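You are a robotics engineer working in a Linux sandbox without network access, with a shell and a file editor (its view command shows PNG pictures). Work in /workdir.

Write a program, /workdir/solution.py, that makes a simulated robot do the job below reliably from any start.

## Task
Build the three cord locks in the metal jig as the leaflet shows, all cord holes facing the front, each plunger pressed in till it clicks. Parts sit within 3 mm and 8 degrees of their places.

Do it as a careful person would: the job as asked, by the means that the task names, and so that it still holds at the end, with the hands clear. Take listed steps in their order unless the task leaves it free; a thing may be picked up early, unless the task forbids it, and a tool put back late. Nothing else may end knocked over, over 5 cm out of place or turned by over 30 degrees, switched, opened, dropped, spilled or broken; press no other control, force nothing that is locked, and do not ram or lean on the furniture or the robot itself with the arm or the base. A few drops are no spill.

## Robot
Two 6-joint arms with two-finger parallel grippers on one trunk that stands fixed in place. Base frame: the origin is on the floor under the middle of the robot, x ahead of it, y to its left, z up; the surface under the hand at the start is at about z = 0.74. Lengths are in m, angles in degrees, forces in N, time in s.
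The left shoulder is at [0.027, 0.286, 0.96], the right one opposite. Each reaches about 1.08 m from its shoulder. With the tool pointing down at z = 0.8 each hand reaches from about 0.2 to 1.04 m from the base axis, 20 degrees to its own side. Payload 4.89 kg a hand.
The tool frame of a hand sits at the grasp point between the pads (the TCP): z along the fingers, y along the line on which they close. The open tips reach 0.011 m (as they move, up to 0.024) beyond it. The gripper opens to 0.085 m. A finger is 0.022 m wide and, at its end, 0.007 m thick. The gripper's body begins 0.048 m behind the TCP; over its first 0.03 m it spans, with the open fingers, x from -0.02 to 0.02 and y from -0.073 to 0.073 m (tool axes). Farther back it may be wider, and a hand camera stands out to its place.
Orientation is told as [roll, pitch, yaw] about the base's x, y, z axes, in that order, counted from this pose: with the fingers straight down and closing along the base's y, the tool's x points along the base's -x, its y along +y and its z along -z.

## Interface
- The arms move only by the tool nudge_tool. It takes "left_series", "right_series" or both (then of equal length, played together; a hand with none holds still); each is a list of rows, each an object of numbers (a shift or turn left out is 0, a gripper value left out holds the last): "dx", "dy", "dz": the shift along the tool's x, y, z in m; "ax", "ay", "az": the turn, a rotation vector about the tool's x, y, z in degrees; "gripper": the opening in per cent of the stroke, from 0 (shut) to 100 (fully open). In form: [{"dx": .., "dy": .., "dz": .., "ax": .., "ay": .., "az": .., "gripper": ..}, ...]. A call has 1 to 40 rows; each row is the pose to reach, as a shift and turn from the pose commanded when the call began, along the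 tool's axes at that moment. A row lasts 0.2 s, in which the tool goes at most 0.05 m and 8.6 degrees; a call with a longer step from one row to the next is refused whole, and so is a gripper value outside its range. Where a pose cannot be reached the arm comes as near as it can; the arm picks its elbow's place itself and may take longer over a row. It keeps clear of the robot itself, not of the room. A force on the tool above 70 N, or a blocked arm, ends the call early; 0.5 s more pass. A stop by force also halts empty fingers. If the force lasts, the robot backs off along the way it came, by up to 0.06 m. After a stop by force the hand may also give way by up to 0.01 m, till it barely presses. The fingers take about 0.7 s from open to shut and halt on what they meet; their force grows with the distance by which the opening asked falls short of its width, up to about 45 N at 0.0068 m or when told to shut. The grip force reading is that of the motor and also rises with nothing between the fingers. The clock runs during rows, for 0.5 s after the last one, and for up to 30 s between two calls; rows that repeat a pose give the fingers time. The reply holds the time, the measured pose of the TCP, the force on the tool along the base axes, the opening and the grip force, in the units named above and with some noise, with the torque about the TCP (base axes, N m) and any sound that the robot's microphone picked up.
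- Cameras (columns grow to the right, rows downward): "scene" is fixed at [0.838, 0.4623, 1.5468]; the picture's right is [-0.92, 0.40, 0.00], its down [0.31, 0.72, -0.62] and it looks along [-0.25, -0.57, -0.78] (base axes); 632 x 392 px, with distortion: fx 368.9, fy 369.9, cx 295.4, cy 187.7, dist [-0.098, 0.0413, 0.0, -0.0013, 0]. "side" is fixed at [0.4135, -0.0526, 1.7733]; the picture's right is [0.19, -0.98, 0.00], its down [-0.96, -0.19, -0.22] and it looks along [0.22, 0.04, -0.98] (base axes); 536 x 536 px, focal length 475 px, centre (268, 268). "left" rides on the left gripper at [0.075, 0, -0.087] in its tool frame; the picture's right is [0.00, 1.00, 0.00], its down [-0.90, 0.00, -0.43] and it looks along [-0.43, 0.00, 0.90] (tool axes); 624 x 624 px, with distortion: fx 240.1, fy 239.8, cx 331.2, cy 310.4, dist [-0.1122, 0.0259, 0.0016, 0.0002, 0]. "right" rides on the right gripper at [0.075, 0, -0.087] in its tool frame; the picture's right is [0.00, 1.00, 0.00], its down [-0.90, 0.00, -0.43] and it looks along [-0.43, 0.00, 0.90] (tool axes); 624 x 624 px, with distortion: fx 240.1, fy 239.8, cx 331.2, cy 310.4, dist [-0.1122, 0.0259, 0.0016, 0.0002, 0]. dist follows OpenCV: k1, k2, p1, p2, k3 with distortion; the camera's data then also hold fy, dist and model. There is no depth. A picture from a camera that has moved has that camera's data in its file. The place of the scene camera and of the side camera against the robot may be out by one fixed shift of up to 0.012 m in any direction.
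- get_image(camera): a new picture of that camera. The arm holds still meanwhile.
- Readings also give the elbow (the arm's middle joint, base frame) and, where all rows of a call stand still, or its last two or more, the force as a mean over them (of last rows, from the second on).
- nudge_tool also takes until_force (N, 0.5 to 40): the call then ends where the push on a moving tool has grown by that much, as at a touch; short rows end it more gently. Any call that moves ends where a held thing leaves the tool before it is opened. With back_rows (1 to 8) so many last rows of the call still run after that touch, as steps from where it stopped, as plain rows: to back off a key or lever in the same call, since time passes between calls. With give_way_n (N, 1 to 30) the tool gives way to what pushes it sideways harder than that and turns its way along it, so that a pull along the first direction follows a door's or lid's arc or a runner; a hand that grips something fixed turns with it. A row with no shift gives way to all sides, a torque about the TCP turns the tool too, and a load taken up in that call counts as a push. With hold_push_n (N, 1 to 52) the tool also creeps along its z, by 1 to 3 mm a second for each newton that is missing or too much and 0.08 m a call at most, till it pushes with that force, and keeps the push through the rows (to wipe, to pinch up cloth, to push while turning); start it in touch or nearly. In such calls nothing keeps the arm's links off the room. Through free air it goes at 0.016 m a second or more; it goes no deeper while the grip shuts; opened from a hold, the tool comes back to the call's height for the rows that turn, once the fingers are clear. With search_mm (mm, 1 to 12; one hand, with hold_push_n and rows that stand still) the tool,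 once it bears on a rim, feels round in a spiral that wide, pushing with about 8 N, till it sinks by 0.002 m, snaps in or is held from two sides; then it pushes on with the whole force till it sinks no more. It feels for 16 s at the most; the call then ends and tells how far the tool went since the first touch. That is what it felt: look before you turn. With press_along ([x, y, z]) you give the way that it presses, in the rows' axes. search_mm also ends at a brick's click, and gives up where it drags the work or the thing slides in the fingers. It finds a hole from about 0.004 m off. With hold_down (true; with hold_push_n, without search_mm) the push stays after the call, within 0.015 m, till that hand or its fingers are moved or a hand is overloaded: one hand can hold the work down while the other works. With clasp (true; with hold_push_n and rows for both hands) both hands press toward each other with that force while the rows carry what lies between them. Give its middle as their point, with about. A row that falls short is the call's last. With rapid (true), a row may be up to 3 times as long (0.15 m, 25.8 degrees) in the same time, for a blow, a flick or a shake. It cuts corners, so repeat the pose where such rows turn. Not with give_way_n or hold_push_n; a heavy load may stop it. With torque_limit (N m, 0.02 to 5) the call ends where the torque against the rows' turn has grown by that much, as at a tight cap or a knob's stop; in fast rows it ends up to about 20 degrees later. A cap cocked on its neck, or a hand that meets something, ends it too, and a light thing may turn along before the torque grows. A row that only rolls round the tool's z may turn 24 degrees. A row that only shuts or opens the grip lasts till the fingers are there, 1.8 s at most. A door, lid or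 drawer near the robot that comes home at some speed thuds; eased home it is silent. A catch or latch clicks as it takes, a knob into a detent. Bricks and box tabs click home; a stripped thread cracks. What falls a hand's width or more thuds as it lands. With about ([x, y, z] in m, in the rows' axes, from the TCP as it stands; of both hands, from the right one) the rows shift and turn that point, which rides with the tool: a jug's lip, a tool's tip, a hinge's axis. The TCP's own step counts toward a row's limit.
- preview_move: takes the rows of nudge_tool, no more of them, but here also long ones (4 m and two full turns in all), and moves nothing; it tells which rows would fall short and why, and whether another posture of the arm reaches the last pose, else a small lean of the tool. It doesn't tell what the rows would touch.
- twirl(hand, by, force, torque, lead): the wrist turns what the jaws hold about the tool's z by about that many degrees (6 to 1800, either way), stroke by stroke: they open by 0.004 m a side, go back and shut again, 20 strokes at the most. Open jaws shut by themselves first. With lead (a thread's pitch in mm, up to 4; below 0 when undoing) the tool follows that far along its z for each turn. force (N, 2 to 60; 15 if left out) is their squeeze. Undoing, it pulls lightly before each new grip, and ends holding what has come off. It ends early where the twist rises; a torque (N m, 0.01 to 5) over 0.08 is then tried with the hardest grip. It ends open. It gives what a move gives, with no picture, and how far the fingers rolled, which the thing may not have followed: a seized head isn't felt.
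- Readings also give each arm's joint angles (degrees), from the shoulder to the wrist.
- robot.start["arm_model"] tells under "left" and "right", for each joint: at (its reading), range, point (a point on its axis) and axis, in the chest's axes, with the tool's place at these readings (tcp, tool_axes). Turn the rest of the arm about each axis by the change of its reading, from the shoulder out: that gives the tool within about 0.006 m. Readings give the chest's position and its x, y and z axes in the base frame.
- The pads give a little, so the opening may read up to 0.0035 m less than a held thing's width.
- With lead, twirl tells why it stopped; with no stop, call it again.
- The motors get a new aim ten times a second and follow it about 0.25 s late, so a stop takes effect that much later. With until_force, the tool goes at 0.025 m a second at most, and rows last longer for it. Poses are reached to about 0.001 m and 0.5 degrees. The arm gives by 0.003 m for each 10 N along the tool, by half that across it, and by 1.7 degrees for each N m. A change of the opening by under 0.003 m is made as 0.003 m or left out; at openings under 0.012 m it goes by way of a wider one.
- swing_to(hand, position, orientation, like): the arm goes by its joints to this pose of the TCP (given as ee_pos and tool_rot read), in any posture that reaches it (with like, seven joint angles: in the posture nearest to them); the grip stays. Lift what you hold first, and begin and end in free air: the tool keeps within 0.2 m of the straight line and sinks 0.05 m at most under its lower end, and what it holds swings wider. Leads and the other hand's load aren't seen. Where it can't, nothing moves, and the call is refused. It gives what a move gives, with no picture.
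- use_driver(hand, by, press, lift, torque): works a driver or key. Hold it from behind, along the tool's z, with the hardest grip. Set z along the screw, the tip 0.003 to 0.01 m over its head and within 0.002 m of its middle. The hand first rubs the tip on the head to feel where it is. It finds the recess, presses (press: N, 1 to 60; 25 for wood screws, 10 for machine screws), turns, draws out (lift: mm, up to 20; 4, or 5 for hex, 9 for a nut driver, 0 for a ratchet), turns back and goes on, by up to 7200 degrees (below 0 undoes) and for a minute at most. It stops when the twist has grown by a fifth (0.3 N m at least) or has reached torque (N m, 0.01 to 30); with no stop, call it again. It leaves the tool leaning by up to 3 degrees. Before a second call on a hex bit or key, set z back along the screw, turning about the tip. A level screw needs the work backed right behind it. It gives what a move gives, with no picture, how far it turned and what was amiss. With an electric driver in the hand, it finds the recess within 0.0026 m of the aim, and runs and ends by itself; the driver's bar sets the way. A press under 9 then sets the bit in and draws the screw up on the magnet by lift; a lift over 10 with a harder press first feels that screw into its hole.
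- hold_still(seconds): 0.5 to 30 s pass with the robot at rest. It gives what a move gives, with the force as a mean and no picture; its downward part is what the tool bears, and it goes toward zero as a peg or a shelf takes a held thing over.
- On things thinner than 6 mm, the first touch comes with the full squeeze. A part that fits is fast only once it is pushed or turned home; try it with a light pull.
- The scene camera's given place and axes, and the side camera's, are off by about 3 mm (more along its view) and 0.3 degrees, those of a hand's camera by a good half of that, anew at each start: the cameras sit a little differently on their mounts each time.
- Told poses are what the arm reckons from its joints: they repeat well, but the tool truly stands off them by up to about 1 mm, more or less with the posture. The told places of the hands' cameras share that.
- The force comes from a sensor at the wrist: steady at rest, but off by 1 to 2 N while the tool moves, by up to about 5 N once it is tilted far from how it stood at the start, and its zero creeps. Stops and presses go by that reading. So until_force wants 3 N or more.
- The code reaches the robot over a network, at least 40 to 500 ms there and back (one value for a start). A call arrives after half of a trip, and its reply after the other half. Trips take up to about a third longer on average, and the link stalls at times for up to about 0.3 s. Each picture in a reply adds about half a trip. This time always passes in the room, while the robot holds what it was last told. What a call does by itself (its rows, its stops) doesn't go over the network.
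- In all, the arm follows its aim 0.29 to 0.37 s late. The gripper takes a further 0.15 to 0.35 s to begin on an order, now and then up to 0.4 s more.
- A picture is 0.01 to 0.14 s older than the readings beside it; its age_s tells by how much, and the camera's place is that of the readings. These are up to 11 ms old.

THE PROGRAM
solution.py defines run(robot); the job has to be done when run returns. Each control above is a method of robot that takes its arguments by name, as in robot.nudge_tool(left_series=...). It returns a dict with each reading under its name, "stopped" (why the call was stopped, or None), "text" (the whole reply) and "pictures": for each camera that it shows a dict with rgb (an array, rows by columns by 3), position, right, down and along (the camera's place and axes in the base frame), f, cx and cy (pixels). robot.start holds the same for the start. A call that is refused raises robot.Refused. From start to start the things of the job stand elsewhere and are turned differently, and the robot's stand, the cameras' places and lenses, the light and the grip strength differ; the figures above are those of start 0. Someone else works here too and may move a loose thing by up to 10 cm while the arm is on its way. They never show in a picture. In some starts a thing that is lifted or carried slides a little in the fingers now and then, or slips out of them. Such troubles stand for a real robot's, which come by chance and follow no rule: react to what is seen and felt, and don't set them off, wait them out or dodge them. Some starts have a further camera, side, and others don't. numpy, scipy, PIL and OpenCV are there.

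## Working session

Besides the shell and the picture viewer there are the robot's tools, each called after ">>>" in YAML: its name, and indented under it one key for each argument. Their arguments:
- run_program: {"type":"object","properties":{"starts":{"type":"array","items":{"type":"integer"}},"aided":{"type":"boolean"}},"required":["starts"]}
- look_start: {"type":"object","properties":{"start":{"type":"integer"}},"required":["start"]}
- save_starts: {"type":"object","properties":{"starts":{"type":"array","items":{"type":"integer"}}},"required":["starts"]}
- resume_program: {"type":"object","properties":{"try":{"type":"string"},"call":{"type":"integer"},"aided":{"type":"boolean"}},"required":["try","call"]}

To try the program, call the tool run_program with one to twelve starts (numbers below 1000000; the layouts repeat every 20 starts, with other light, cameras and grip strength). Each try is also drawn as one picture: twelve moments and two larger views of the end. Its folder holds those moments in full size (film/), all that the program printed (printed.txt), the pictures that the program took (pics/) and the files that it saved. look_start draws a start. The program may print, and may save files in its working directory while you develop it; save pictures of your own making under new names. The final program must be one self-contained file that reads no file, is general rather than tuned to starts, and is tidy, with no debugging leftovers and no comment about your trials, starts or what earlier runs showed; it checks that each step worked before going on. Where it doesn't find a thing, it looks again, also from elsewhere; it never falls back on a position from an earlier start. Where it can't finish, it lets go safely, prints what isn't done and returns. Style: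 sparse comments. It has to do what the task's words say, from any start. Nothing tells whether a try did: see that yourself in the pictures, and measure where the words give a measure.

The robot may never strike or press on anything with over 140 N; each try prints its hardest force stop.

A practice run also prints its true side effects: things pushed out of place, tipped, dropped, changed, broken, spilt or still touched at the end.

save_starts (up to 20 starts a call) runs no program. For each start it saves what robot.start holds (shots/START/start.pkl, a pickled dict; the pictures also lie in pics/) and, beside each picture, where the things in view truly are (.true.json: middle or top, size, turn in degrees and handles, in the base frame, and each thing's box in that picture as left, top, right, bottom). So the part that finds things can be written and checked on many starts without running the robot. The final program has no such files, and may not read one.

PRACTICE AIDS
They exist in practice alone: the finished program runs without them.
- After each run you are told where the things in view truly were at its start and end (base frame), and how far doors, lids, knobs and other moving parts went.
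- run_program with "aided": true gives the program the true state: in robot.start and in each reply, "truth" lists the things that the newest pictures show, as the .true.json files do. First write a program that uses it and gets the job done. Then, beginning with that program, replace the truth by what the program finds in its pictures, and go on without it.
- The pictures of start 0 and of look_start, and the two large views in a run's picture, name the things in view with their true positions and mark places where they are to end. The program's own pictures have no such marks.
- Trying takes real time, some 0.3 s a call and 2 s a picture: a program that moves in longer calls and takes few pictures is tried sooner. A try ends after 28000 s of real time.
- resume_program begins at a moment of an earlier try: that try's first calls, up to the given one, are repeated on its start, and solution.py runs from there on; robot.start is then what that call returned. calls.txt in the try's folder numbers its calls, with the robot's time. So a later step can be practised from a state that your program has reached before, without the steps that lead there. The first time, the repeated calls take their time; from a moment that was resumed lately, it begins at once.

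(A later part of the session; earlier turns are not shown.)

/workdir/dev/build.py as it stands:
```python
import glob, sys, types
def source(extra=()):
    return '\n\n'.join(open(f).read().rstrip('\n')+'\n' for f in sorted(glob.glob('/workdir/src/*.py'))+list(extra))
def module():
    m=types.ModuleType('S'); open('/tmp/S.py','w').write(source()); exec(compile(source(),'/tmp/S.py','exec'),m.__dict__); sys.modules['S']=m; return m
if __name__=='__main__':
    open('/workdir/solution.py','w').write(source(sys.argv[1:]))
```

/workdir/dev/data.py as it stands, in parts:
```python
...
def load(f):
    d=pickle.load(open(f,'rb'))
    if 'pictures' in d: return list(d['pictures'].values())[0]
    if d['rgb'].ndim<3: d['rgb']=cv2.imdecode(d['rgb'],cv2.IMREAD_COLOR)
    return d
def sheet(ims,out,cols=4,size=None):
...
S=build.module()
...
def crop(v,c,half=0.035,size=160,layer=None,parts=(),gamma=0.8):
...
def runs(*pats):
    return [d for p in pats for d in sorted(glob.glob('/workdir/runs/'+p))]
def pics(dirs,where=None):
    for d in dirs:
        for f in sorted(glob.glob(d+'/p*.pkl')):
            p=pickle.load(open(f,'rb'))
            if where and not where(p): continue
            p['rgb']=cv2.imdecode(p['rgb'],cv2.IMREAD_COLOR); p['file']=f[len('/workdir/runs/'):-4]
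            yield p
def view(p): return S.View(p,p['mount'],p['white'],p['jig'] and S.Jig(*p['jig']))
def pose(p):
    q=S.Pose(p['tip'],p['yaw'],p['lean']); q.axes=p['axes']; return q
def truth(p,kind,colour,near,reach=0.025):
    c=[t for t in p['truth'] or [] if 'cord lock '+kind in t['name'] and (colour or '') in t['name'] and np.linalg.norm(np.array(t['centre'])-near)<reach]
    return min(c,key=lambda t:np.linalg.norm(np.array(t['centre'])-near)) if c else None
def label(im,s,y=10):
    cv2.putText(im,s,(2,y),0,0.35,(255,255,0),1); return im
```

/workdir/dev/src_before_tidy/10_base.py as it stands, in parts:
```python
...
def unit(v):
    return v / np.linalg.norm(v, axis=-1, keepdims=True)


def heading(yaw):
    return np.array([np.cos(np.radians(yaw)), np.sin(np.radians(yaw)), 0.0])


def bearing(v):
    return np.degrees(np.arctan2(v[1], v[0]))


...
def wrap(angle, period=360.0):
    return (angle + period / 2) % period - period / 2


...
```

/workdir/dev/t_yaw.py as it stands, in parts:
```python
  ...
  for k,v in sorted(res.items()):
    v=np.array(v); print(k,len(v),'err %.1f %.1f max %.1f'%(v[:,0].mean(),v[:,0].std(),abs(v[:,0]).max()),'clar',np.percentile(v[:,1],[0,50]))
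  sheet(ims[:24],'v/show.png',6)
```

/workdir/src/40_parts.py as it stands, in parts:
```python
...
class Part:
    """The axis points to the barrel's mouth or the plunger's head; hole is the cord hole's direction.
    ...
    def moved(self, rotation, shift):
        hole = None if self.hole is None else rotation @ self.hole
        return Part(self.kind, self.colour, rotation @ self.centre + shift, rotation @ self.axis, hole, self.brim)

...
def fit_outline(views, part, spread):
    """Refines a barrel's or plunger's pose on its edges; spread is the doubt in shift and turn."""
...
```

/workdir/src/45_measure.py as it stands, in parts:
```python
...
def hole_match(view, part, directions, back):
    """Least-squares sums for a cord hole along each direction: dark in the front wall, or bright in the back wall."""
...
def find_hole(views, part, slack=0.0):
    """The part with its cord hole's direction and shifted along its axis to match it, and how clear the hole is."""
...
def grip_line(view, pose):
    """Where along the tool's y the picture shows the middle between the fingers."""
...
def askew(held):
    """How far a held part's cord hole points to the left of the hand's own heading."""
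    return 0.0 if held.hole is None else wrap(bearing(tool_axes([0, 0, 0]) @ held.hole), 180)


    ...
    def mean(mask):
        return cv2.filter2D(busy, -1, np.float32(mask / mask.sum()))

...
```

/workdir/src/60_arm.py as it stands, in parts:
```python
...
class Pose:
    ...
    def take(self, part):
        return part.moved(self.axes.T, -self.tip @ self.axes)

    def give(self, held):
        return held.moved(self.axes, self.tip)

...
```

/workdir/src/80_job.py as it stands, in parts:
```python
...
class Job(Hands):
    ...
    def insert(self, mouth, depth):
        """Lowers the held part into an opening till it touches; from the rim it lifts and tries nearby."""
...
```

View /workdir/runs/019_start150/film.png

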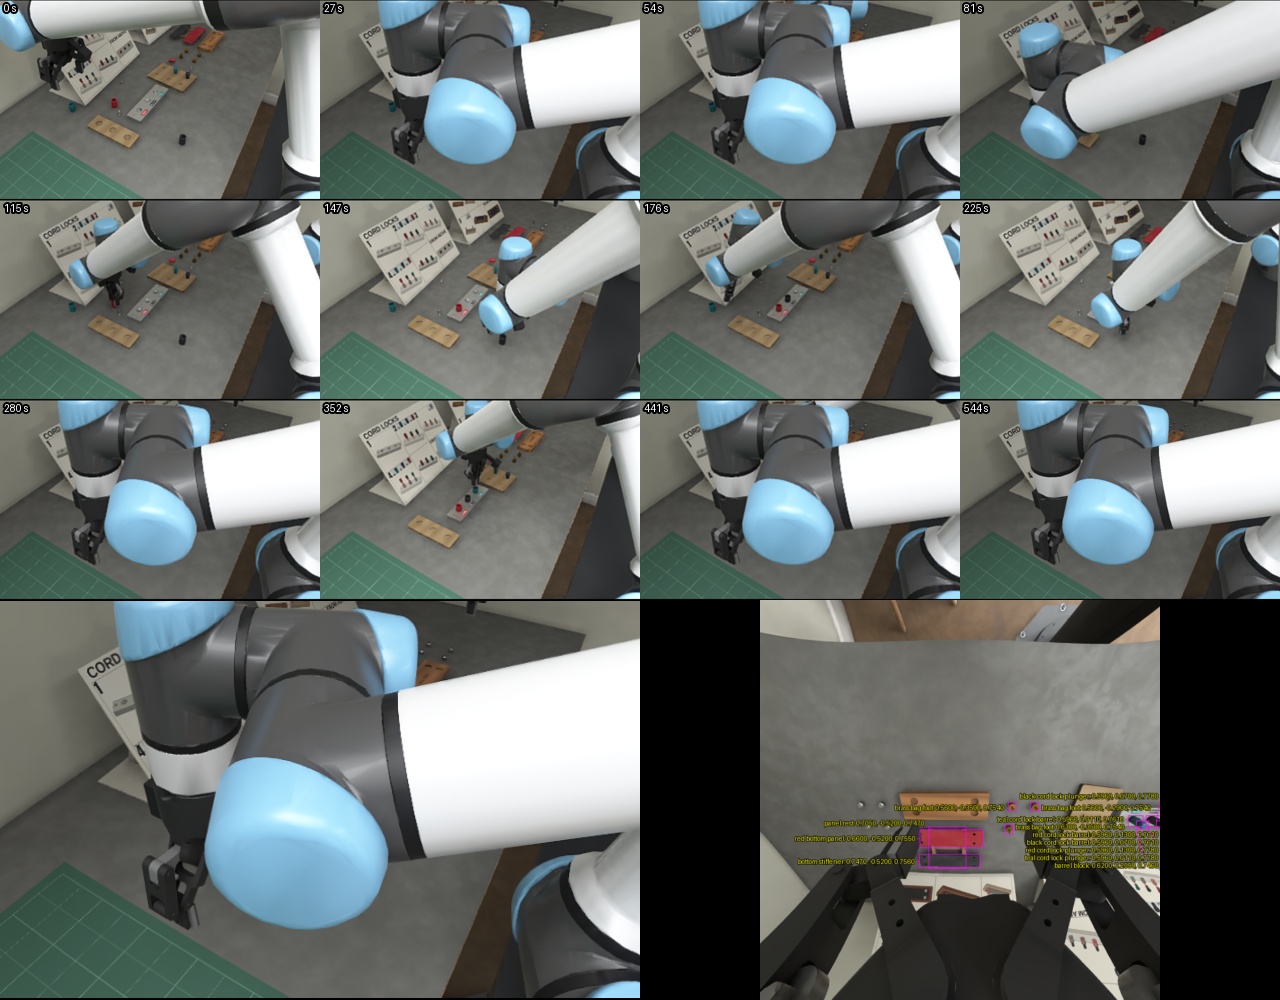

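```bash
cd /workdir && export OMP_NUM_THREADS=1 OPENBLAS_NUM_THREADS=1; df -h . | tail -1; ls runs | tr '\n' ' '; cat > dev/t_pyaw.py <<'EOF'
import sys; sys.path.insert(0,'/workdir/dev')
from data import *
MM=1e-3
out=[]
for d in runs(*sys.argv[1:]):
    P=list(pics([d],lambda p:p['step'] and p['step'][0]=='plunger' and ('line_up' in p['where'] or 'in_place' in p['where'])))
    for i,p in enumerate(P):
        if 'line_up' not in p['where'] or not p['held']: continue
        k,c,cen,ax,hole=p['held']; held=S.Part(k,c,cen,ax,hole); ps=pose(p)
        t=truth(p,'plunger',c,ps.give(held).centre)
        if not t: continue
        fin=None
        if i+1<len(P) and 'in_place' in P[i+1]['where']:
            f=truth(P[i+1],'plunger',c,ps.give(held).centre,0.04); fin=f and S.wrap(f['yaw']+90,180)
        q=dict(p); q.pop('truth'); q['t']=t; q['fin']=fin; out.append(q)
pickle.dump(out,open('/tmp/pyaw.pkl','wb')); print(len(out))
EOF
python dev/t_pyaw.py '01[0-8]*'
```

```text
/dev/vda        252G   11G   71G  13% /
002_start8 003_start8 004_start0 004_start15 004_start23 004_start34 004_start5 005_start1 006_start1 007_start20 007_start21 007_start22 007_start24 007_start25 007_start26 007_start27 007_start28 007_start29 007_start43 008_start30 008_start31 008_start32 008_start33 008_start35 008_start36 008_start37 008_start38 008_start39 008_start54 009_start40 009_start42 010_start41 010_start44 010_start45 010_start46 010_start48 010_start50 010_start55 010_start56 010_start57 010_start63 011_start62 011_start64 011_start68 011_start69 011_start70 011_start75 011_start76 011_start77 012_start65 012_start66 012_start82 012_start88 012_start96 012_start97 013_start97 014_start100 014_start101 014_start102 014_start103 014_start104 014_start107 014_start109 014_start97 015_start110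 015_start111 015_start112 015_start113 015_start114 015_start118 016_start120 016_start121 016_start123 016_start127 016_start131 016_start132 017_start140 017_start141 017_start142 017_start143 018_start144 018_start145 018_start146 018_start147 019_start150 019_start151 019_start152 019_start153 019_start154 019_start155 203
```

```bash
cd /workdir && export OMP_NUM_THREADS=1 OPENBLAS_NUM_THREADS=1; cat > dev/t_pyaw2.py <<'EOF'
import sys; sys.path.insert(0,'/workdir/dev')
from data import *
MM=1e-3
R=[]
for p in pickle.load(open('/tmp/pyaw.pkl','rb')):
    k,c,cen,ax,hole=p['held']; held=S.Part(k,c,cen,ax,hole); ps=pose(p); v=view(p); t=p['t']
    if hole is None or t['tilt']>6: continue
    true=t['yaw']+90
    prior=S.wrap(S.bearing(ps.give(held).hole)-true,180)
    gl=S.grip_line(v,ps)
    h2=held.moved(np.eye(3),[0,gl-held.centre[1],0])
    seen,cl=S.find_hole([v],ps.give(h2),4*MM)
    own=S.wrap(S.bearing(seen.hole)-true,180)
    tc=(np.array(t['centre'])-ps.tip)@ps.axes*1e3
    R.append((['red','black','teal'].index(c),p['side']=='left',prior,own,cl,gl*1e3,tc[1],S.askew(held),S.wrap(true,180),np.nan if p['fin'] is None else p['fin'],int(p['file'][:3]),int(p['file'].split('start')[1].split('/')[0]),tc[0]-cen[0]*1e3))
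R=np.array(R,float); np.save('/tmp/R.npy',R)
ok=(abs(R[:,3])<12)&(R[:,4]>0.65)
for c in range(3):
  for s in (0,1):
    m=ok&(R[:,0]==c)&(R[:,1]==s)
    if m.sum():
        r=R[m]; pm=abs(r[:,2])<8; f=~np.isnan(r[:,9])
        print(c,s,m.sum(),'prior %.1f %.1f'%(r[pm,2].mean(),r[pm,2].std()),'own %.1f %.1f max %.1f'%(r[:,3].mean(),r[:,3].std(),abs(r[:,3]).max()),'gl %.2f %.2f'%(r[:,5].mean(),r[:,5].std()),'fin',f.sum(),'%.1f %.1f'%(r[f,9].mean(),r[f,9].std()))
print('bad',(~ok).sum())
m=ok&(abs(R[:,2])<8)
print('corr prior/own',np.corrcoef(R[m,2],R[m,3])[0,1],'own/gl',np.corrcoef(R[m,5],R[m,3])[0,1],'own/(gl-true)',np.corrcoef(R[m,5]-R[m,6],R[m,3])[0,1])
m&=~np.isnan(R[:,9])
mix=(R[m,2]+2*R[m,3])/3
print('fin+mix',np.mean(R[m,9]+mix),np.std(R[m,9]+mix),'mix',mix.mean(),mix.std(),'fin',R[m,9].mean(),R[m,9].std())
print(np.round(R[m][abs(R[m,9])>3.5],1))
EOF
python dev/t_pyaw2.py
```

```text
0 0 58 prior -0.7 1.3 own -0.4 1.4 max 3.9 gl 0.09 0.50 fin 28 0.5 1.4
0 1 13 prior -0.3 0.7 own -0.8 1.0 max 2.7 gl 0.34 0.38 fin 11 1.7 3.4
1 0 72 prior -1.1 1.3 own -0.4 1.5 max 5.1 gl 0.10 0.46 fin 37 0.8 5.8
1 1 3 prior 0.1 0.8 own 0.3 1.0 max 1.5 gl -0.18 0.39 fin 1 -1.0 0.0
2 0 52 prior -0.9 1.5 own -0.3 2.1 max 5.4 gl 0.03 0.52 fin 28 0.8 1.6
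2 1 5 prior -0.5 1.2 own 0.4 1.0 max 1.7 gl -0.01 0.50 fin 5 0.2 0.7
bad 0
corr prior/own 0.24599173927796042 own/gl 0.2113964843574209 own/(gl-true) 0.2828851799376076
fin+mix 0.33847064954281375 3.51402676700706 mix -0.4524384413662772 1.3530237865237196 fin 0.7909090909090909 3.697899783649816
[[  2.    0.   -3.9  -5.4   0.9  -0.5   0.7  -0.2   4.    5.   14.  100.    0. ]
 [  2.    0.   -4.1  -4.3   1.7  -1.    0.   -2.1   4.    4.   16.  121.    0.3]
 [  0.    1.   -0.4   1.3   1.3  -0.   -0.5   0.1   1.   12.   17.  142.   -0.2]
 [  1.    0.    0.2   0.    2.4   0.4   0.3   0.4   0.  -10.   18.  144.   -0.4]
 [  1.    0.   -0.8  -0.9   1.7   0.8   0.4   0.3   1.   24.   18.  145.   -0.5]
 [  1.    0.   -1.8  -2.    1.7  -0.4  -0.3  -0.1   2.  -14.   18.  146.   -0.6]
 [  1.    0.   -2.1  -2.1   1.7   0.2   0.4  -0.3   2.   18.   18.  147.    0.1]]
```

```bash
cd /workdir && cp solution.py dev/clean_019.py && python dev/build.py dev/hook.py && echo ok
```

```text
ok
```

>>> run_program:
  starts: [151,153,154]
  aided: true

```text
start 151: the program ran to its end; ended at 473 s after 265 calls; force stops 0; side effects: none; picture: runs/020_start151/film.png
truly, at the start (base frame, m): red cord lock barrel middle [0.678, 0.13, 0.756], turned 125.0 degrees; cord lock spring middle [0.537, 0.137, 0.747], turned -6.0 degrees; black cord lock barrel middle [0.664, -0.003, 0.756], turned -26.0 degrees; cord lock spring middle [0.504, -0.085, 0.747], turned -52.0 degrees; teal cord lock barrel middle [0.73, 0.025, 0.756], turned -49.0 degrees; cord lock spring middle [0.438, -0.044, 0.747], turned -3.0 degrees; red cord lock plunger middle [0.628, -0.218, 0.763], turned -68.0 degrees; black cord lock plunger middle [0.516, -0.262, 0.763], turned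 -68.0 degrees; teal cord lock plunger middle [0.572, -0.24, 0.763], turned -68.0 degrees; barrel block middle [0.62, 0.205, 0.746], turned -90.0 degrees; brass bag foot middle [0.56, -0.34, 0.754], turned -90.0 degrees; brass bag foot middle [0.56, -0.4, 0.754], turned -90.0 degrees; brass bag foot middle [0.63, -0.34, 0.754], turned -90.0 degrees; brass bag foot middle [0.63, -0.4, 0.754], turned -90.0 degrees; spring block middle [0.561, -0.214, 0.746], turned -68.0 degrees; red bottom panel middle [0.66, -0.57, 0.755], turned -90.0 degrees
truly, at the end (base frame, m): red cord lock barrel middle [0.596, 0.08, 0.761], turned 91.0 degrees; cord lock spring middle [0.596, 0.08, 0.756], turned -21.0 degrees; black cord lock barrel middle [0.596, 0.02, 0.761], turned -91.0 degrees; cord lock spring middle [0.596, -0.04, 0.756], turned -27.0 degrees; teal cord lock barrel middle [0.597, -0.04, 0.761], turned -90.0 degrees; cord lock spring middle [0.597, 0.02, 0.756], turned -13.0 degrees; red cord lock plunger middle [0.596, 0.08, 0.778], turned -88.0 degrees; black cord lock plunger middle [0.596, 0.02, 0.778], turned -88.0 degrees; teal cord lock plunger middle [0.597, -0.04, 0.778], turned -87.0 degrees; brass bag foot middle [0.56, -0.4, 0.754], turned -90.0 degrees; brass bag foot middle [0.56, -0.34, 0.754], turned -90.0 degrees; brass bag foot middle [0.63, -0.4, 0.754], turned -90.0 degrees; brass bag foot middle [0.63, -0.34, 0.754], turned -90.0 degrees; red bottom panel middle [0.66, -0.57, 0.755], turned -90.0 degrees; spring block middle [0.561, -0.214, 0.746], turned -68.0 degrees; panel rest middle [0.705, -0.57, 0.747], turned -90.0 degrees
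All three cord locks are built.

start 153: the program ran to its end; ended at 494 s after 261 calls; force stops 0; side effects: none; picture: runs/020_start153/film.png
truly, at the start (base frame, m): red cord lock barrel middle [0.72, 0.098, 0.756], turned 56.0 degrees; cord lock spring middle [0.497, 0.027, 0.747], turned 176.0 degrees; black cord lock barrel middle [0.634, 0.312, 0.756], turned 65.0 degrees; cord lock spring middle [0.444, -0.117, 0.747], turned -140.0 degrees; teal cord lock barrel middle [0.474, 0.245, 0.756], turned 60.0 degrees; cord lock spring middle [0.485, -0.014, 0.747], turned 156.0 degrees; red cord lock plunger middle [0.698, -0.215, 0.763], turned -98.0 degrees; black cord lock plunger middle [0.579, -0.198, 0.763], turned -98.0 degrees; teal cord lock plunger middle [0.638, -0.207, 0.763], turned -98.0 degrees; brass bag foot middle [0.63, -0.34, 0.754], turned -90.0 degrees; brass bag foot middle [0.63, -0.4, 0.754], turned -90.0 degrees; brass bag foot middle [0.56, -0.34, 0.754], turned -90.0 degrees; spring block middle [0.642, -0.179, 0.746], turned -98.0 degrees; brass bag foot middle [0.56, -0.4, 0.754], turned -90.0 degrees; barrel block middle [0.62, 0.205, 0.746], turned -90.0 degrees; red bottom panel middle [0.66, -0.57, 0.755], turned -90.0 degrees
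truly, at the end (base frame, m): red cord lock barrel middle [0.596, 0.08, 0.761], turned 90.0 degrees; cord lock spring middle [0.596, -0.04, 0.756], turned 166.0 degrees; black cord lock barrel middle [0.595, 0.02, 0.761], turned 90.0 degrees; cord lock spring middle [0.596, 0.08, 0.756], turned -135.0 degrees; teal cord lock barrel middle [0.596, -0.04, 0.761], turned 90.0 degrees; cord lock spring middle [0.595, 0.021, 0.756], turned 156.0 degrees; red cord lock plunger middle [0.596, 0.08, 0.778], turned -87.0 degrees; black cord lock plunger middle [0.595, 0.02, 0.778], turned -85.0 degrees; teal cord lock plunger middle [0.596, -0.04, 0.778], turned -86.0 degrees; brass bag foot middle [0.56, -0.4, 0.754], turned -90.0 degrees; brass bag foot middle [0.56, -0.34, 0.754], turned -90.0 degrees; brass bag foot middle [0.63, -0.4, 0.754], turned -90.0 degrees; brass bag foot middle [0.63, -0.34, 0.754], turned -90.0 degrees; red bottom panel middle [0.66, -0.57, 0.755], turned -90.0 degrees; panel rest middle [0.705, -0.57, 0.747], turned -90.0 degrees; barrel block middle [0.62, 0.205, 0.746], turned -90.0 degrees
All three cord locks are built.

start 154: the program ran to its end; ended at 654 s after 311 calls; force stops 0; side effects: none; picture: runs/020_start154/film.png
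truly, at the start (base frame, m): red cord lock barrel middle [0.489, 0.093, 0.756], turned 95.0 degrees; cord lock spring middle [0.557, 0.135, 0.747], turned -64.0 degrees; black cord lock barrel middle [0.769, 0.126, 0.756], turned 166.0 degrees; cord lock spring middle [0.735, 0.175, 0.747], turned 89.0 degrees; teal cord lock barrel middle [0.741, 0.405, 0.756], turned -38.0 degrees; cord lock spring middle [0.53, -0.136, 0.747], turned -147.0 degrees; red cord lock plunger middle [0.739, -0.158, 0.763], turned -99.0 degrees; black cord lock plunger middle [0.621, -0.138, 0.763], turned -99.0 degrees; teal cord lock plunger middle [0.68, -0.148, 0.763], turned -99.0 degrees; spring block middle [0.684, -0.121, 0.746], turned -99.0 degrees; brass bag foot middle [0.61, -0.24, 0.754], turned -90.0 degrees; brass bag foot middle [0.68, -0.24, 0.754], turned -90.0 degrees; barrel block middle [0.67, 0.305, 0.746], turned -90.0 degrees; brass bag foot middle [0.61, -0.3, 0.754], turned -90.0 degrees; brass bag foot middle [0.68, -0.3, 0.754], turned -90.0 degrees; leaflet middle [0.929, 0.021, 0.873], turned -96.0 degrees
truly, at the end (base frame, m): red cord lock barrel middle [0.647, 0.18, 0.761], turned 91.0 degrees; black cord lock barrel middle [0.647, 0.12, 0.761], turned 91.0 degrees; cord lock spring middle [0.646, 0.06, 0.756], turned 84.0 degrees; teal cord lock barrel middle [0.646, 0.06, 0.761], turned -87.0 degrees; cord lock spring middle [0.646, 0.121, 0.756], turned -136.0 degrees; red cord lock plunger middle [0.647, 0.18, 0.778], turned -90.0 degrees; black cord lock plunger middle [0.647, 0.12, 0.778], turned -90.0 degrees; teal cord lock plunger middle [0.646, 0.06, 0.778], turned -86.0 degrees; brass bag foot middle [0.61, -0.3, 0.754], turned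 -90.0 degrees; red bottom panel middle [0.71, -0.47, 0.755], turned -90.0 degrees; brass bag foot middle [0.61, -0.24, 0.754], turned -90.0 degrees; barrel block middle [0.67, 0.305, 0.746], turned -90.0 degrees; brass bag foot middle [0.68, -0.3, 0.754], turned -90.0 degrees; panel rest middle [0.755, -0.47, 0.747], turned -90.0 degrees; brass bag foot middle [0.68, -0.24, 0.754], turned -90.0 degrees; bottom stiffener middle [0.797, -0.47, 0.756], turned -90.0 degrees
At the black lock's barrel, the black barrel slipped out of the fingers.
All three cord locks are built.
```

```bash
cd /workdir && export OMP_NUM_THREADS=1 OPENBLAS_NUM_THREADS=1; cp /tmp/pyaw.pkl /tmp/pyaw_old.pkl; python dev/t_pyaw.py '020*' && python dev/t_pyaw2.py >/dev/null; python -c "
import numpy as np; np.set_printoptions(precision=1,suppress=True,linewidth=200); print('col left prior own cl gl truey askew true fin run start dx'); print(np.load('/tmp/R.npy'))"; grep -n "plunger" runs/020_start153/log.txt | cut -c1-210 | head -40
```

```text
13
col left prior own cl gl truey askew true fin run start dx
[[  0.    0.   -1.9  -1.5   1.   -0.8   0.4  -0.1   2.    nan  20.  151.   -0.4]
 [  0.    0.   -2.1  -2.    1.   -0.8   0.7   0.2   2.    2.   20.  151.   -0.3]
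 [  1.    0.    0.2  -1.6   1.2  -0.9  -0.1   0.4   0.    nan  20.  151.   -0.7]
 [  1.    0.   -1.   -1.8   1.3  -0.9   0.3  -0.8   1.    2.   20.  151.    0.1]
 [  2.    0.   -1.8  -2.8   1.2  -0.7   0.1  -0.1   2.    3.   20.  151.   -0. ]
 [  0.    0.   -1.9  -3.3   1.1  -0.4   0.   -0.1   2.    3.   20.  153.   -0.1]
 [  1.    0.   -2.   -5.5   1.5  -0.8  -0.1   0.    2.    5.   20.  153.   -0.1]
 [  2.    0.   -2.   -3.8   1.2  -0.6   0.4  -0.    2.    4.   20.  153.   -0.5]
 [  0.    0.   -4.4   2.4   1.2   0.7   0.    0.1   4.    nan  20.  154.   -0.4]
 [  0.    0.    2.9   2.6   1.2   0.6   0.2   6.9  -3.    0.   20.  154.   -0.2]
 [  1.    0.   -4.5   3.1   1.5   0.7   0.3  -0.2   4.    nan  20.  154.   -0.2]
 [  1.    0.    2.7   1.9   1.3   0.3  -0.2   7.4  -3.    0.   20.  154.   -0.2]
 [  2.    0.   -3.2   1.9   1.1   0.6   0.2   0.3   3.    4.   20.  154.   -0.2]]
151:IDENT p66 red plunger -> ('red plunger', array([ 697.3, -215.4,  761.9]), 0, 170)
153:IDENT p67 red plunger -> ('red plunger', array([ 697.3, -215.4,  761.9]), 0, 170)
158: 368.2 p67 r follow<rise<line_up<fetch rows2 held=red plunger tip [ 697.3 -215.5  781.4] yaw -10.0 lean -0.0 err [-0.1 -0.1 -0.5] w 19.6 F [ 0.5  0.1 -0.2]   
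159: 373.4 p67 r follow<travel<line_up<fetch rows22 held=red plunger tip [596.1  80.  806.9] yaw 0.2 lean -0.3 err [0.6 0.3 0.7] w 19.6 F [ 0.3 -0.1 -0.6]   
160:INHAND red plunger (array([ 0. , -0.4, -0.5]), np.float64(-0.1), np.float64(-1.0))
161: 374.9 p68 r follow<insert<install rows2 held=red plunger tip [596.1  80.1 803.2] yaw 1.1 lean -0.0 err [ 0.6 -0.   0.5] w 19.6 F [0.5 0.3 0.1]   
162: 379.0 p68 r feel_down<insert<install rows17 held=red plunger tip [596.3  80.3 783.5] yaw 1.1 lean -0.0 err [0.8 0.2 3.8] w 19.6 F [0.4 0.6 1.3] {'until_force': 5.0} stopped in row 17 (right hand): the forc
163: 382.6 p68 r feel_down<install<work_on rows22 held=red plunger tip [597.3  81.2 781.9] yaw 1.1 lean 0.4 err [ 1.   0.8 18.4] w 19.6 F [0.9 0.4 2.1] {'until_force': 20.0} stopped in row 14 (right hand): the 
168:INSPECT p70 red plunger -> (array([ 0.2, 60. ,  5. ]), np.float64(-1.4))
172:IDENT p73 black plunger -> ('black plunger', array([ 578.4, -199. ,  761.8]), 0, 170)
174:IDENT p74 black plunger -> ('black plunger', array([ 578.4, -198.9,  761.8]), 0, 170)
179: 417.6 p74 r follow<rise<line_up<fetch rows2 held=black plunger tip [ 578.2 -199.1  781.7] yaw -10.3 lean 0.2 err [-0.2 -0.1  0. ] w 19.6 F [ 0.4  0.9 -0.5]   
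180: 421.8 p74 r follow<travel<line_up<fetch rows17 held=black plunger tip [594.9  20.1 806.1] yaw 0.0 lean 0.1 err [0.2 0.3 0.3] w 19.6 F [ 0.3 -0.1 -0.1]   
181:INHAND black plunger (array([ 0. , -0.8,  0. ]), np.float64(0.0), np.float64(-2.3))
182: 423.2 p75 r follow<insert<install rows2 held=black plunger tip [594.5  20.3 802.8] yaw 2.6 lean 0.1 err [-0.2 -0.2  0. ] w 19.6 F [ 0.1  0.  -0.4]   
183: 427.3 p75 r feel_down<insert<install rows17 held=black plunger tip [595.1  20.5 783.2] yaw 2.6 lean 0.1 err [ 0.4 -0.   3.4] w 19.6 F [0.4 0.  1.6] {'until_force': 5.0} stopped in row 17 (right hand): the 
184: 430.7 p75 r feel_down<install<work_on rows22 held=black plunger tip [596.4  21.1 781.7] yaw 2.6 lean 0.4 err [ 1.2  0.6 18.5] w 19.6 F [0.9 0.3 2. ] {'until_force': 20.0} stopped in row 14 (right hand): th
189:INSPECT p77 black plunger -> (array([-1.2, -0.5,  5. ]), np.float64(-2.3))
193:IDENT p80 teal plunger -> ('teal plunger', array([ 637.9, -207.2,  761.8]), 0, 170)
195:IDENT p81 teal plunger -> ('teal plunger', array([ 637.9, -207.2,  761.8]), 0, 170)
200: 465.9 p81 r follow<rise<line_up<fetch rows2 held=teal plunger tip [ 637.9 -207.2  781.7] yaw -10.3 lean -0.0 err [ 0.  -0.1 -0.2] w 19.6 F [ 0.5  0.  -0.2]   
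201: 469.5 p81 r follow<travel<line_up<fetch rows14 held=teal plunger tip [595.4 -40.4 806. ] yaw 0.0 lean 0.3 err [-0.6 -0.1 -0.3] w 19.6 F [ 0.6 -0.3 -0.2]   
202:INHAND teal plunger (array([ 0. , -0.6, -0.5]), np.float64(-0.0), np.float64(-1.2))
203: 470.9 p82 r follow<insert<install rows2 held=teal plunger tip [596.1 -40.3 802.6] yaw 1.4 lean 0.2 err [ 0.1 -0.5 -0.2] w 19.6 F [ 0.2 -0.2 -0.1]   
204: 475.0 p82 r feel_down<insert<install rows17 held=teal plunger tip [596.3 -39.5 783.9] yaw 1.4 lean 0.2 err [0.3 0.3 4.1] w 19.6 F [-0.1 -0.1  2. ] {'until_force': 5.0} stopped in row 17 (right hand): the f
205: 478.4 p82 r feel_down<install<work_on rows22 held=teal plunger tip [596.9 -39.4 781.7] yaw 1.4 lean 0.3 err [ 0.6  0.1 17.8] w 19.6 F [0.7 0.6 3. ] {'until_force': 20.0} stopped in row 14 (right hand): the
210:INSPECT p84 teal plunger -> (array([ -0.4, -59.9,   5. ]), np.float64(-1.2))
```

```bash
cd /workdir && export OMP_NUM_THREADS=1 OPENBLAS_NUM_THREADS=1; cat > /tmp/a.py <<'EOF'
import sys; sys.path.insert(0,'/workdir/dev')
from data import *
MM=1e-3
P=pickle.load(open('/tmp/pyaw.pkl','rb')); O=pickle.load(open('/tmp/pyaw_old.pkl','rb'))
pickle.dump(O+P,open('/tmp/pyaw.pkl','wb'))
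ims=[]
for p in [P[i] for i in (1,3,4,5,6,7,9,11,12)]+O[::70]:
    k,c,cen,ax,hole=p['held']; held=S.Part(k,c,cen,ax,hole); ps=pose(p); v=view(p)
    w=ps.give(held)
    ims.append(label(crop(v,w.centre,0.028,320,gamma=0.55),p['file']))
sheet(ims,'v/show.png',4)
EOF
python /tmp/a.py
```

```text
(no output)
```

View /workdir/v/show.png

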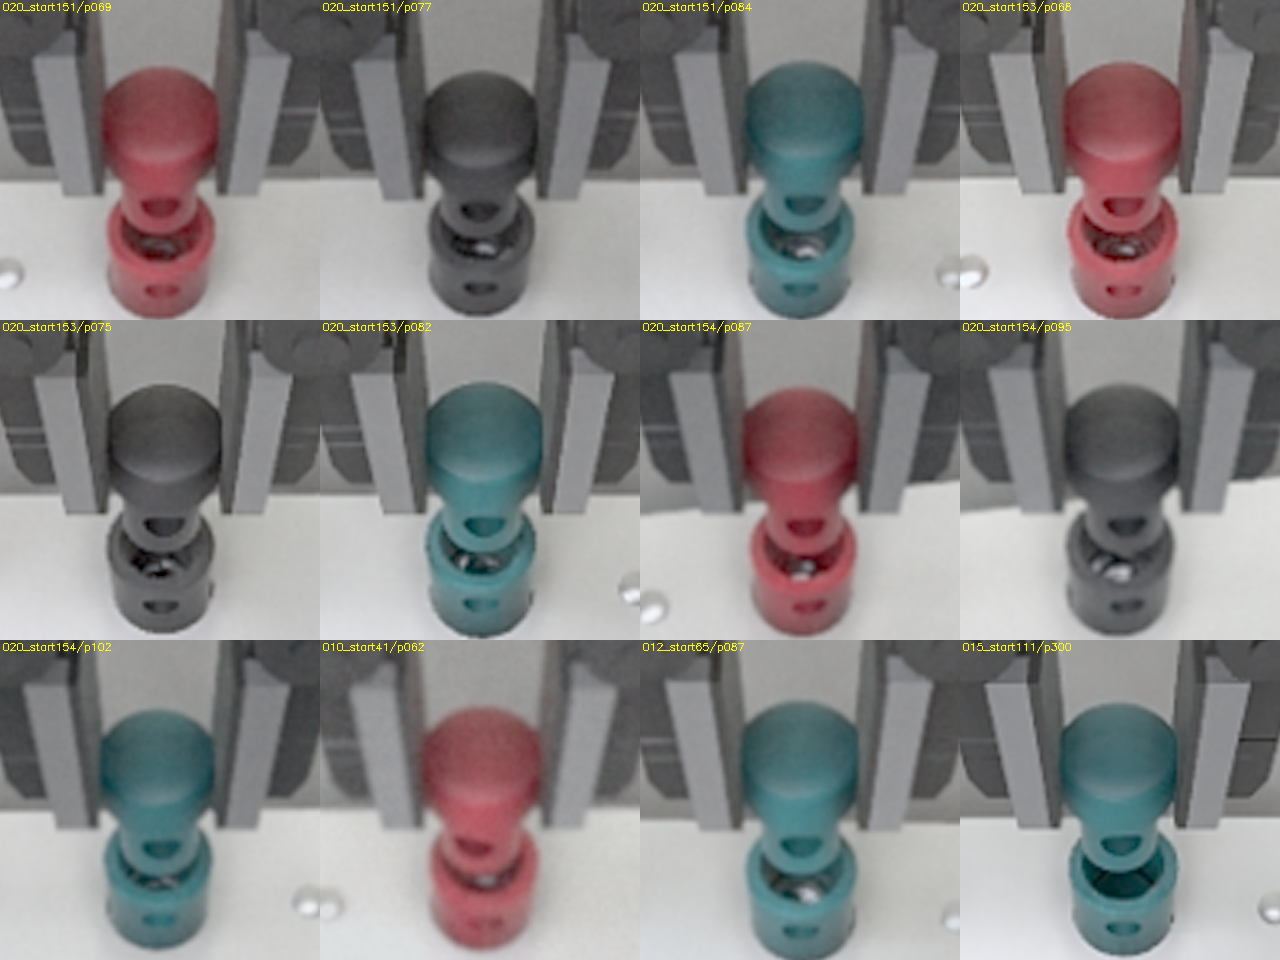

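```bash
cd /workdir && export OMP_NUM_THREADS=1 OPENBLAS_NUM_THREADS=1; cat > dev/mkpre.py <<'EOF'
import sys; sys.path.insert(0,'/workdir/dev')
from data import *
MM=1e-3
out=[]
for d in runs('01[0-8]*','020*'):
    files=sorted(glob.glob(d+'/p*.pkl')); P=[pickle.load(open(f,'rb')) for f in files]
    for i,p in enumerate(P):
        if not (p['step'] and p['step'][0]=='plunger' and p['where'][0]=='pick'): continue
        j=i
        while j>0 and i-j<3 and 'vantage' in P[j-1]['where'] and 'examine' in P[j-1]['where']: j-=1
        if i-j<2: continue
        k,c,cen,ax=p['rough']
        t=truth(p,'plunger',c,cen,0.006) or truth(P[i-1],'plunger',c,cen,0.006)
        t0=truth(P[j],'plunger',c,cen,0.006)
        if not t or not t0 or t['tilt']>2 or ax[2]<0.99: continue
        G=[]
        for q,f in zip(P[j:i+1],files[j:i+1]):
            q=dict(q); q.pop('truth'); q['file']=f[len('/workdir/runs/'):-4]; G.append(q)
        out.append((G,t,c,cen))
pickle.dump(out,open('/tmp/pre.pkl','wb')); print(len(out), out[0][1])
EOF
python dev/mkpre.py
cat > dev/t_pre.py <<'EOF'
import sys; sys.path.insert(0,'/workdir/dev')
from data import *
MM=1e-3
R=[]
def peak(score,angles):
    at=score.argmax(); b,p,a=score.take([at-1,at,at+1],mode='wrap')
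    return angles[at]+(b-a)/min(b-2*p+a,-1e-9)
for G,t,c,cen in pickle.load(open('/tmp/pre.pkl','rb')):
    for q in G: q['rgb']=cv2.imdecode(q['rgb'],cv2.IMREAD_COLOR)
    vs=[view(q) for q in G]; jz=G[0]['jig'][0][2]
    sunk=cen[2]-jz>0.003
    part=S.Part('plunger',c,cen,brim=jz-4*MM if sunk else 0)
    part,ag=S.fit_outline(vs,part,np.r_[4*MM,4*MM,0.2*MM,0.002,0.002,0.2])
    true=t['yaw']+90
    e0=S.wrap(S.bearing(S.find_hole(vs,part,1*MM)[0].hole)-true,180)
    angles=np.arange(0.,180,2); D=np.array([S.heading(a) for a in angles])
    tot=0; each=[]; offs=[]; rel=[]
    for v in vs:
        own,a=S.fit_outline([v],part,np.r_[1*MM,1*MM,0.1*MM,0.002,0.002,0.002])
        m=S.hole_match(v,own,D,0); tot=tot+m
        each.append(S.wrap(peak(m[0]/np.sqrt(m[1]+10),angles)-true,180))
        side=S.unit(np.cross(S.UP,part.centre-v.origin)); offs.append((own.centre-part.centre)@side*1e3); rel.append(S.wrap(S.bearing(part.centre-v.origin)-true,180))
    e1=S.wrap(peak(tot[0]/np.sqrt(tot[1]+10),angles)-true,180)
    R.append((e0,e1,list(S.POCKETS).index(c),len(vs)))
    if max(abs(e0),abs(e1))>3: print(G[0]['file'],c,'%.1f %.1f'%(e0,e1),np.round(each,1),np.round(offs,2),np.round(rel))
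R=np.array(R); print(len(R),R[:,:2].mean(0),R[:,:2].std(0),abs(R[:,:2]).max(0))
EOF
time python dev/t_pre.py
```

```text
166 {'name': 'red cord lock plunger', 'centre': [0.734, -0.26, 0.763], 'size': [0.02, 0.02, 0.03], 'yaw': -95.0, 'tilt': 0, 'foot_top_z': [0.748, 0.778]}
010_start41/p072 teal 0.1 -4.7 [-29.6  -4.6  -4.1] [-0.19  0.11  0.05] [ 50. -39.  -0.]
010_start44/p079 red -3.7 -4.2 [ -4.5 -13.2  -1.6] [-0.01  0.02 -0.02] [-56.  34.  -0.]
010_start44/p085 black -1.3 -4.2 [ -2.5 -28.6 -35.9] [ 0.06 -0.2   0.07] [-42.  47.   1.]
010_start45/p068 black -4.8 -5.4 [-28.6  -4.6  -4.1] [ 0.08  0.08 -0.25] [ 34. -55.   1.]
010_start45/p075 teal -6.3 -11.3 [-28.   -6.2  -3.4] [-0.09 -0.06  0.04] [ 36. -55.   0.]
010_start48/p074 black -6.6 -16.7 [-12.9  -4.1 -33.4] [-0.07  0.38 -0.1 ] [ 20. -70.   0.]
010_start48/p106 black -3.4 -3.6 [-7.9 -3.  -1.8] [ 0.01  0.06 -0.12] [ 45. -45.  -0.]
010_start48/p122 teal -9.7 -18.9 [-19.  -13.5 -28.2] [-0.25  0.09  0.06] [ 20. -70.  -0.]
010_start55/p078 teal -0.4 -5.2 [  0.2  -5.6 -39.6] [-0.17  0.06  0.07] [ 45. -45.  -0.]
010_start56/p123 teal -3.3 -6.7 [-22.1  -5.8  -1. ] [-0.28  0.03  0.09] [ 65. -24.   1.]
010_start63/p058 red -3.1 -21.7 [ -6.6 -20.2 -28.7] [ 0.26 -0.18 -0.02] [-77.  13.  -2.]
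010_start63/p065 black -6.7 -17.7 [-18.6  -0.4 -16.9] [ 0.04  0.58 -0.17] [ 13. -78.  -2.]
010_start63/p071 teal -3.9 -15.6 [-15.  -18.8 -31.7] [-0.14  0.32 -0.12] [ 13. -77.  -2.]
011_start64/p079 black -3.0 -6.6 [  1.9 -12.1  -4.4  -9.1] [-0.   -0.06  0.07 -0.05] [ 57.   3. -53. -35.]
011_start68/p105 black -0.0 -5.4 [ -0.7  -8.2  -5.9 -32.1] [-0.22 -0.   -0.09  0.13] [ 31. -24. -80.  27.]
011_start68/p113 teal -3.1 -8.5 [ -7.4  -8.9  -7.9 -23.3] [-0.1   0.09 -0.17  0.18] [-80. -25.  31.  25.]
011_start69/p095 red -5.4 -4.1 [-7.3 -2.  -5.5  1. ] [-0.07  0.14  0.19 -0.13] [-74. -19.  36.  28.]
011_start70/p083 black -2.5 -5.3 [ -5.3  -8.    4.2 -32.5] [ 0.16 -0.13  0.   -0.02] [-50.   5.  60.  32.]
011_start75/p109 teal -1.1 -5.3 [ -4.6 -12.6   4.7 -35.7] [ 0.05  0.01 -0.13 -0.  ] [-56.  -1.  54.  -1.]
011_start77/p070 red -1.2 -4.4 [ -5.1 -10.1   5.3 -35.4] [-0.02  0.02 -0.06 -0.05] [-56.  -1.  53.  26.]
011_start77/p078 black -2.7 -6.4 [ -5.3 -14.6   3.4 -31.8] [ 0.07  0.02 -0.    0.09] [-57.  -1.  54.  22.]
011_start77/p086 teal -2.1 -4.2 [ -6.7 -12.2   5.1   1.9] [ 0.16 -0.02  0.09  0.07] [-56.  -1.  54.  26.]
012_start65/p076 black -1.5 -3.5 [ -5.6 -10.    3.3 -34.3] [ 0.09 -0.17  0.05 -0.01] [-65. -10.  46.  -1.]
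012_start66/p082 black -2.7 -5.4 [-9.  -7.8  5.4 32.5] [ 0.03  0.1  -0.07 -0.01] [-59.  -4.  52.  -4.]
012_start66/p090 teal -3.0 -6.5 [ -6.1 -13.6   3.7  -7.3] [ 0.02  0.11 -0.06  0.06] [-58.  -4.  51.  -5.]
012_start82/p114 teal -1.6 -3.0 [-4.7 -9.2  4.4 -0.6] [ 0.01 -0.09 -0.02  0.06] [-57.  -2.  53.  -2.]
012_start88/p105 black -0.6 -3.7 [ -3.2  -6.4   0.6 -29.3] [-0.06  0.04 -0.03 -0.23] [-79. -24.  31.   0.]
012_start88/p198 teal -1.4 -5.2 [-8.2 -7.1 -0.6 -5.4] [ 0.07 -0.02  0.07  0.07] [-78. -24.  31.  -0.]
012_start96/p100 black -3.4 -9.8 [ -6.7 -15.7 -59.6 -35.9] [0.01 0.   0.07 0.01] [-35.  20.  74.  -4.]
012_start96/p108 teal -3.8 -12.9 [ -8.6 -29.5  25.3 -34.9] [-0.04 -0.13 -0.04  0.09] [-36.  19.  75.  -4.]
012_start97/p163 red -2.0 -3.8 [ 4.5 -9.  -3.6 -7.6] [-0.03  0.08 -0.05 -0.11] [ 54.  -2. -56.  -8.]
012_start97/p171 black -3.1 -3.8 [ -3.9 -12.5   3.1 -33.7] [ 0.08  0.13  0.05 -0.25] [-57.  -2.  53.  -2.]
014_start100/p066 red -3.0 -5.8 [  0.8 -10.1  -7.  -11. ] [-0.17  0.06  0.02 -0.23] [ 49.  -7. -62.  -4.]
014_start100/p073 black -1.2 -6.6 [ -3.5 -14.    1.5  -8. ] [ 0.21 -0.09  0.09 -0.22] [-62.  -7.  48.  -2.]
014_start100/p080 teal -5.0 -7.7 [-11.3  -9.8   1.8  -9.7] [ 0.32  0.01  0.21 -0.14] [-62.  -6.  48.  -4.]
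014_start102/p077 black -1.9 -7.9 [ -4.2 -11.9   4.1 -33.9] [-0.06 -0.01 -0.18  0.16] [-58.  -2.  53.  -0.]
014_start102/p085 teal -2.3 -8.6 [ -5.5 -21.1   4.3 -35.9] [-0.04  0.16 -0.22  0.09] [-57.  -2.  52.  -1.]
014_start103/p065 red -2.5 -5.5 [ -1.3  -6.  -11.4  -6.9] [-0.18  0.12 -0.11 -0.06] [ 24. -31. -86.  -3.]
014_start103/p073 black -2.5 -3.6 [-8.  -4.  -2.3 -4.8] [ 0.02  0.15  0.02 -0.11] [-86. -31.  23.  -2.]
014_start103/p081 teal -2.8 -4.8 [-3.5 -6.5 -9.9 -7. ] [-0.05 -0.02  0.02  0.  ] [ 23. -32. -86.  -3.]
014_start104/p091 black -2.2 -4.9 [ -6.8  -4.3   2.5 -36.9] [ 0.16 -0.18  0.11  0.07] [-52.   4.  58.  -1.]
014_start104/p098 teal -1.4 -4.3 [ -5.4  -7.3   3.8 -34.1] [ 0.08 -0.05  0.03  0.02] [-52.   3.  59.  -2.]
014_start109/p107 red -4.2 -1.8 [-10.6   2.4  -6.   -4.3] [-0.04  0.09  0.23 -0.11] [-75. -20.  36.  -6.]
014_start109/p115 black -2.8 -7.5 [  2.  -14.9  -4.7  -4.7] [-0.08 -0.1   0.09  0.05] [ 53.  -2. -57.  -4.]
014_start109/p122 teal -3.2 -5.7 [ -4.2 -12.3   4.8  -9.7] [ 0.18 -0.01  0.04  0.03] [-58.  -2.  52.  -4.]
014_start97/p086 red -2.6 -4.2 [ -3.6 -13.8   3.9 -33.9] [ 0.01  0.04 -0.03 -0.11] [-56.  -2.  52.  -3.]
014_start97/p119 black -4.0 -4.3 [ -4.8 -13.8   2.7 -35.3] [ 0.11  0.02  0.09 -0.06] [-57.  -2.  53.  -4.]
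015_start110/p140 red 1.3 -3.5 [ -8.1 -10.9   1.7   0.5] [ 0.06 -0.08  0.01  0.12] [ 46. -78. -23.   3.]
015_start110/p147 black -3.1 -8.9 [ -3.8 -19.6 -18.   -1.6] [-0.04 -0.02 -0.12 -0.04] [-49.   6.  62.  -2.]
015_start110/p154 teal -2.1 -5.6 [ -3.2 -17.3   4.1  -2.8] [-0.05  0.04 -0.05 -0.05] [-48.   6.  60.  -0.]
015_start111/p277 red -3.2 -7.3 [ -7.5  -8.5  -6.2 -31.7] [-0.02  0.05 -0.04 -0.1 ] [ 33. -22. -77. -46.]
015_start111/p289 black -1.8 -4.4 [ -3.6  -7.6   0.1 -31.6] [ 0.04  0.04 -0.02  0.11] [-78. -22.  33.  -2.]
015_start111/p296 teal -4.9 -10.6 [ -6.  -12.2 -11.8 -34.8] [ 0.11  0.11  0.12 -0.26] [-77. -21.  33.  -4.]
015_start113/p156 red -1.4 -3.5 [-3.9 -6.7  4.4 -7.4] [ 0.03  0.04 -0.12 -0.21] [-49.   5.  60.  -6.]
015_start113/p163 black -3.2 -6.4 [  7.4 -12.3  -3.8  -5.4] [-0.09  0.07  0.05  0.03] [ 64.   8. -47.  -3.]
015_start113/p170 teal -1.6 -4.7 [ -4.1 -11.1   6.3  -9.8] [ 0.15 -0.    0.    0.01] [-47.   8.  63.  -1.]
015_start114/p175 red -1.2 -4.3 [ -2.9 -17.5   5.5 -38.4] [-0.05  0.01 -0.11  0.35] [-46.   8.  63.  -2.]
015_start114/p226 teal -3.3 -6.9 [  7.9 -19.   -6.   -2.1] [ 0.11 -0.09  0.21 -0.07] [ 63.   9. -47.  -3.]
015_start118/p072 red -2.6 -4.5 [ 2.2 -2.8 -7.6 -6.2] [-0.22  0.06 -0.05 -0.13] [ 78. -48.   7.  -4.]
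015_start118/p087 teal -0.8 -3.3 [-4.5 -7.8  4.9 -4. ] [-0.11  0.21 -0.18  0.07] [-60.  -6.  49.  -2.]
016_start121/p144 red -2.5 -5.9 [ -3.7 -17.    5.  -37.8] [ 0.01  0.17 -0.09 -0.1 ] [-49.   5.  60.  -1.]
016_start121/p195 teal -1.6 -5.1 [ -4.8 -11.5   4.6 -34.6] [-0.07  0.16 -0.14 -0.12] [-50.   5.  60.  -1.]
016_start123/p201 red -0.9 -3.8 [ -2.2  -5.5 -10.2  -6.9] [ 0.05 -0.1   0.16 -0.05] [ 24. -30. -86.  -2.]
016_start127/p186 red -1.6 -4.0 [ -5.9  -7.5   2.1 -26.7] [-0.03 -0.04 -0.04 -0.1 ] [-62.  -7.  48.  -2.]
016_start127/p194 black -1.0 -5.9 [ -2.1 -10.    1.3 -32.2] [ 0.    0.05 -0.04  0.09] [-62.  -7.  48.  -1.]
016_start132/p183 red -2.9 -4.7 [ -1.4 -19.8   8.9 -29. ] [ 0.27  0.01  0.15 -0.1 ] [-48.   7.  62.  -3.]
016_start132/p191 black -2.7 -5.0 [ -3.  -10.8   4.4  -5.4] [ 0.24 -0.17  0.1  -0.  ] [-48.   7.  62.  -4.]
016_start132/p199 teal -1.5 -3.6 [  4.9 -11.9  -2.1 -40.4] [ 0.09 -0.01  0.13 -0.06] [ 62.   7. -48.  -2.]
017_start140/p114 red -2.5 -7.7 [ -4.8 -12.4   4.5 -31.5] [ 0.19 -0.11  0.08 -0.07] [-61.  -5.  49.  -2.]
017_start140/p156 teal -3.4 -8.8 [ -6.1 -14.    5.6 -33.4] [ 0.14  0.03  0.04 -0.04] [-61.  -6.  49.  -3.]
017_start141/p205 red -2.0 -5.6 [  4.7  -9.5  -5.1 -42.1] [ 0.01 -0.02  0.04  0.11] [ 60.   5. -50. -38.]
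017_start142/p281 black -3.2 -4.3 [ -3.4 -12.8   3.4  -2.1] [ 0.14 -0.05  0.01 -0.15] [-58.  -3.  53.  -3.]
017_start143/p216 red -3.7 -7.9 [-10.2  -6.8  -9.2  -8.7] [-0.07  0.07 -0.06  0.1 ] [ 24. -32. -86.  -5.]
017_start143/p249 black -1.8 -5.0 [ -1.5  -5.8 -11.    0.8] [0.02 0.02 0.05 0.09] [ 23. -32. -87.  -1.]
018_start144/p162 teal -2.3 -4.8 [ -4.1 -14.6   5.2  -4.6] [ 0.13 -0.08  0.08  0.07] [-51.   4.  60.  -1.]
018_start145/p112 red -1.5 -3.6 [-2.7 -6.7 -3.4 -0.8] [ 0.    0.02  0.11 -0.06] [ 41. -84. -30.  -1.]
018_start145/p146 teal -3.4 -9.6 [ -5.3 -14.8   1.3 -32.5] [ 0.03 -0.13  0.01  0.12] [-66. -10.  46.  -3.]
018_start147/p115 red -0.8 -4.2 [ -4.9  -9.2   4.  -32.5] [ 0.25 -0.15  0.06 -0.08] [-60.  -7.  48.  -1.]
018_start147/p149 teal -1.6 -6.2 [ -5.7 -13.8   3.9   3.2] [ 0.33 -0.08  0.2  -0.37] [-62.  -7.  48.  -1.]
020_start151/p064 red -2.7 -7.2 [ -6.4 -10.   -5.9 -29.9] [ 0.04  0.14 -0.03 -0.13] [-77. -23.  33.  -1.]
020_start151/p080 teal -2.1 -6.8 [ -0.2 -13.   -5.8 -30.1] [-0.06  0.19  0.   -0.1 ] [ 32. -22. -77.  -2.]
020_start153/p064 red -1.7 -5.4 [ -4.7 -15.    4.6 -36.2] [ 0.06 -0.13 -0.05  0.09] [-46.   9.  63.  -1.]
020_start153/p071 black -2.4 -7.0 [ -3.3 -20.  -50.6 -35.1] [ 0.    0.02 -0.09  0.13] [-46.   8.  64.  -1.]
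020_start153/p078 teal -2.1 -6.5 [ -5.2 -15.5   7.3 -29.1] [ 0.03 -0.05 -0.06  0.09] [-46.   9.  63.  -1.]
020_start154/p082 red -4.1 -7.0 [  6.8 -14.1  -4.4 -34.5] [-0.06  0.03  0.01 -0.13] [ 63.   8. -46.  -5.]
020_start154/p090 black -5.1 -6.7 [  3.2 -16.6  -5.3  -1.8] [ 0.06  0.03  0.13 -0.08] [ 63.   9. -46.  -5.]
020_start154/p098 teal -2.9 -5.4 [ -5.3 -16.8   5.2  -8. ] [ 0.02  0.07  0.02 -0.08] [-46.   9.  63.  -2.]
166 [-1.69 -3.69] [1.68 3.95] [ 9.65 21.71]
real	1m7.542s
user	1m7.053s
sys	0m0.412s
```

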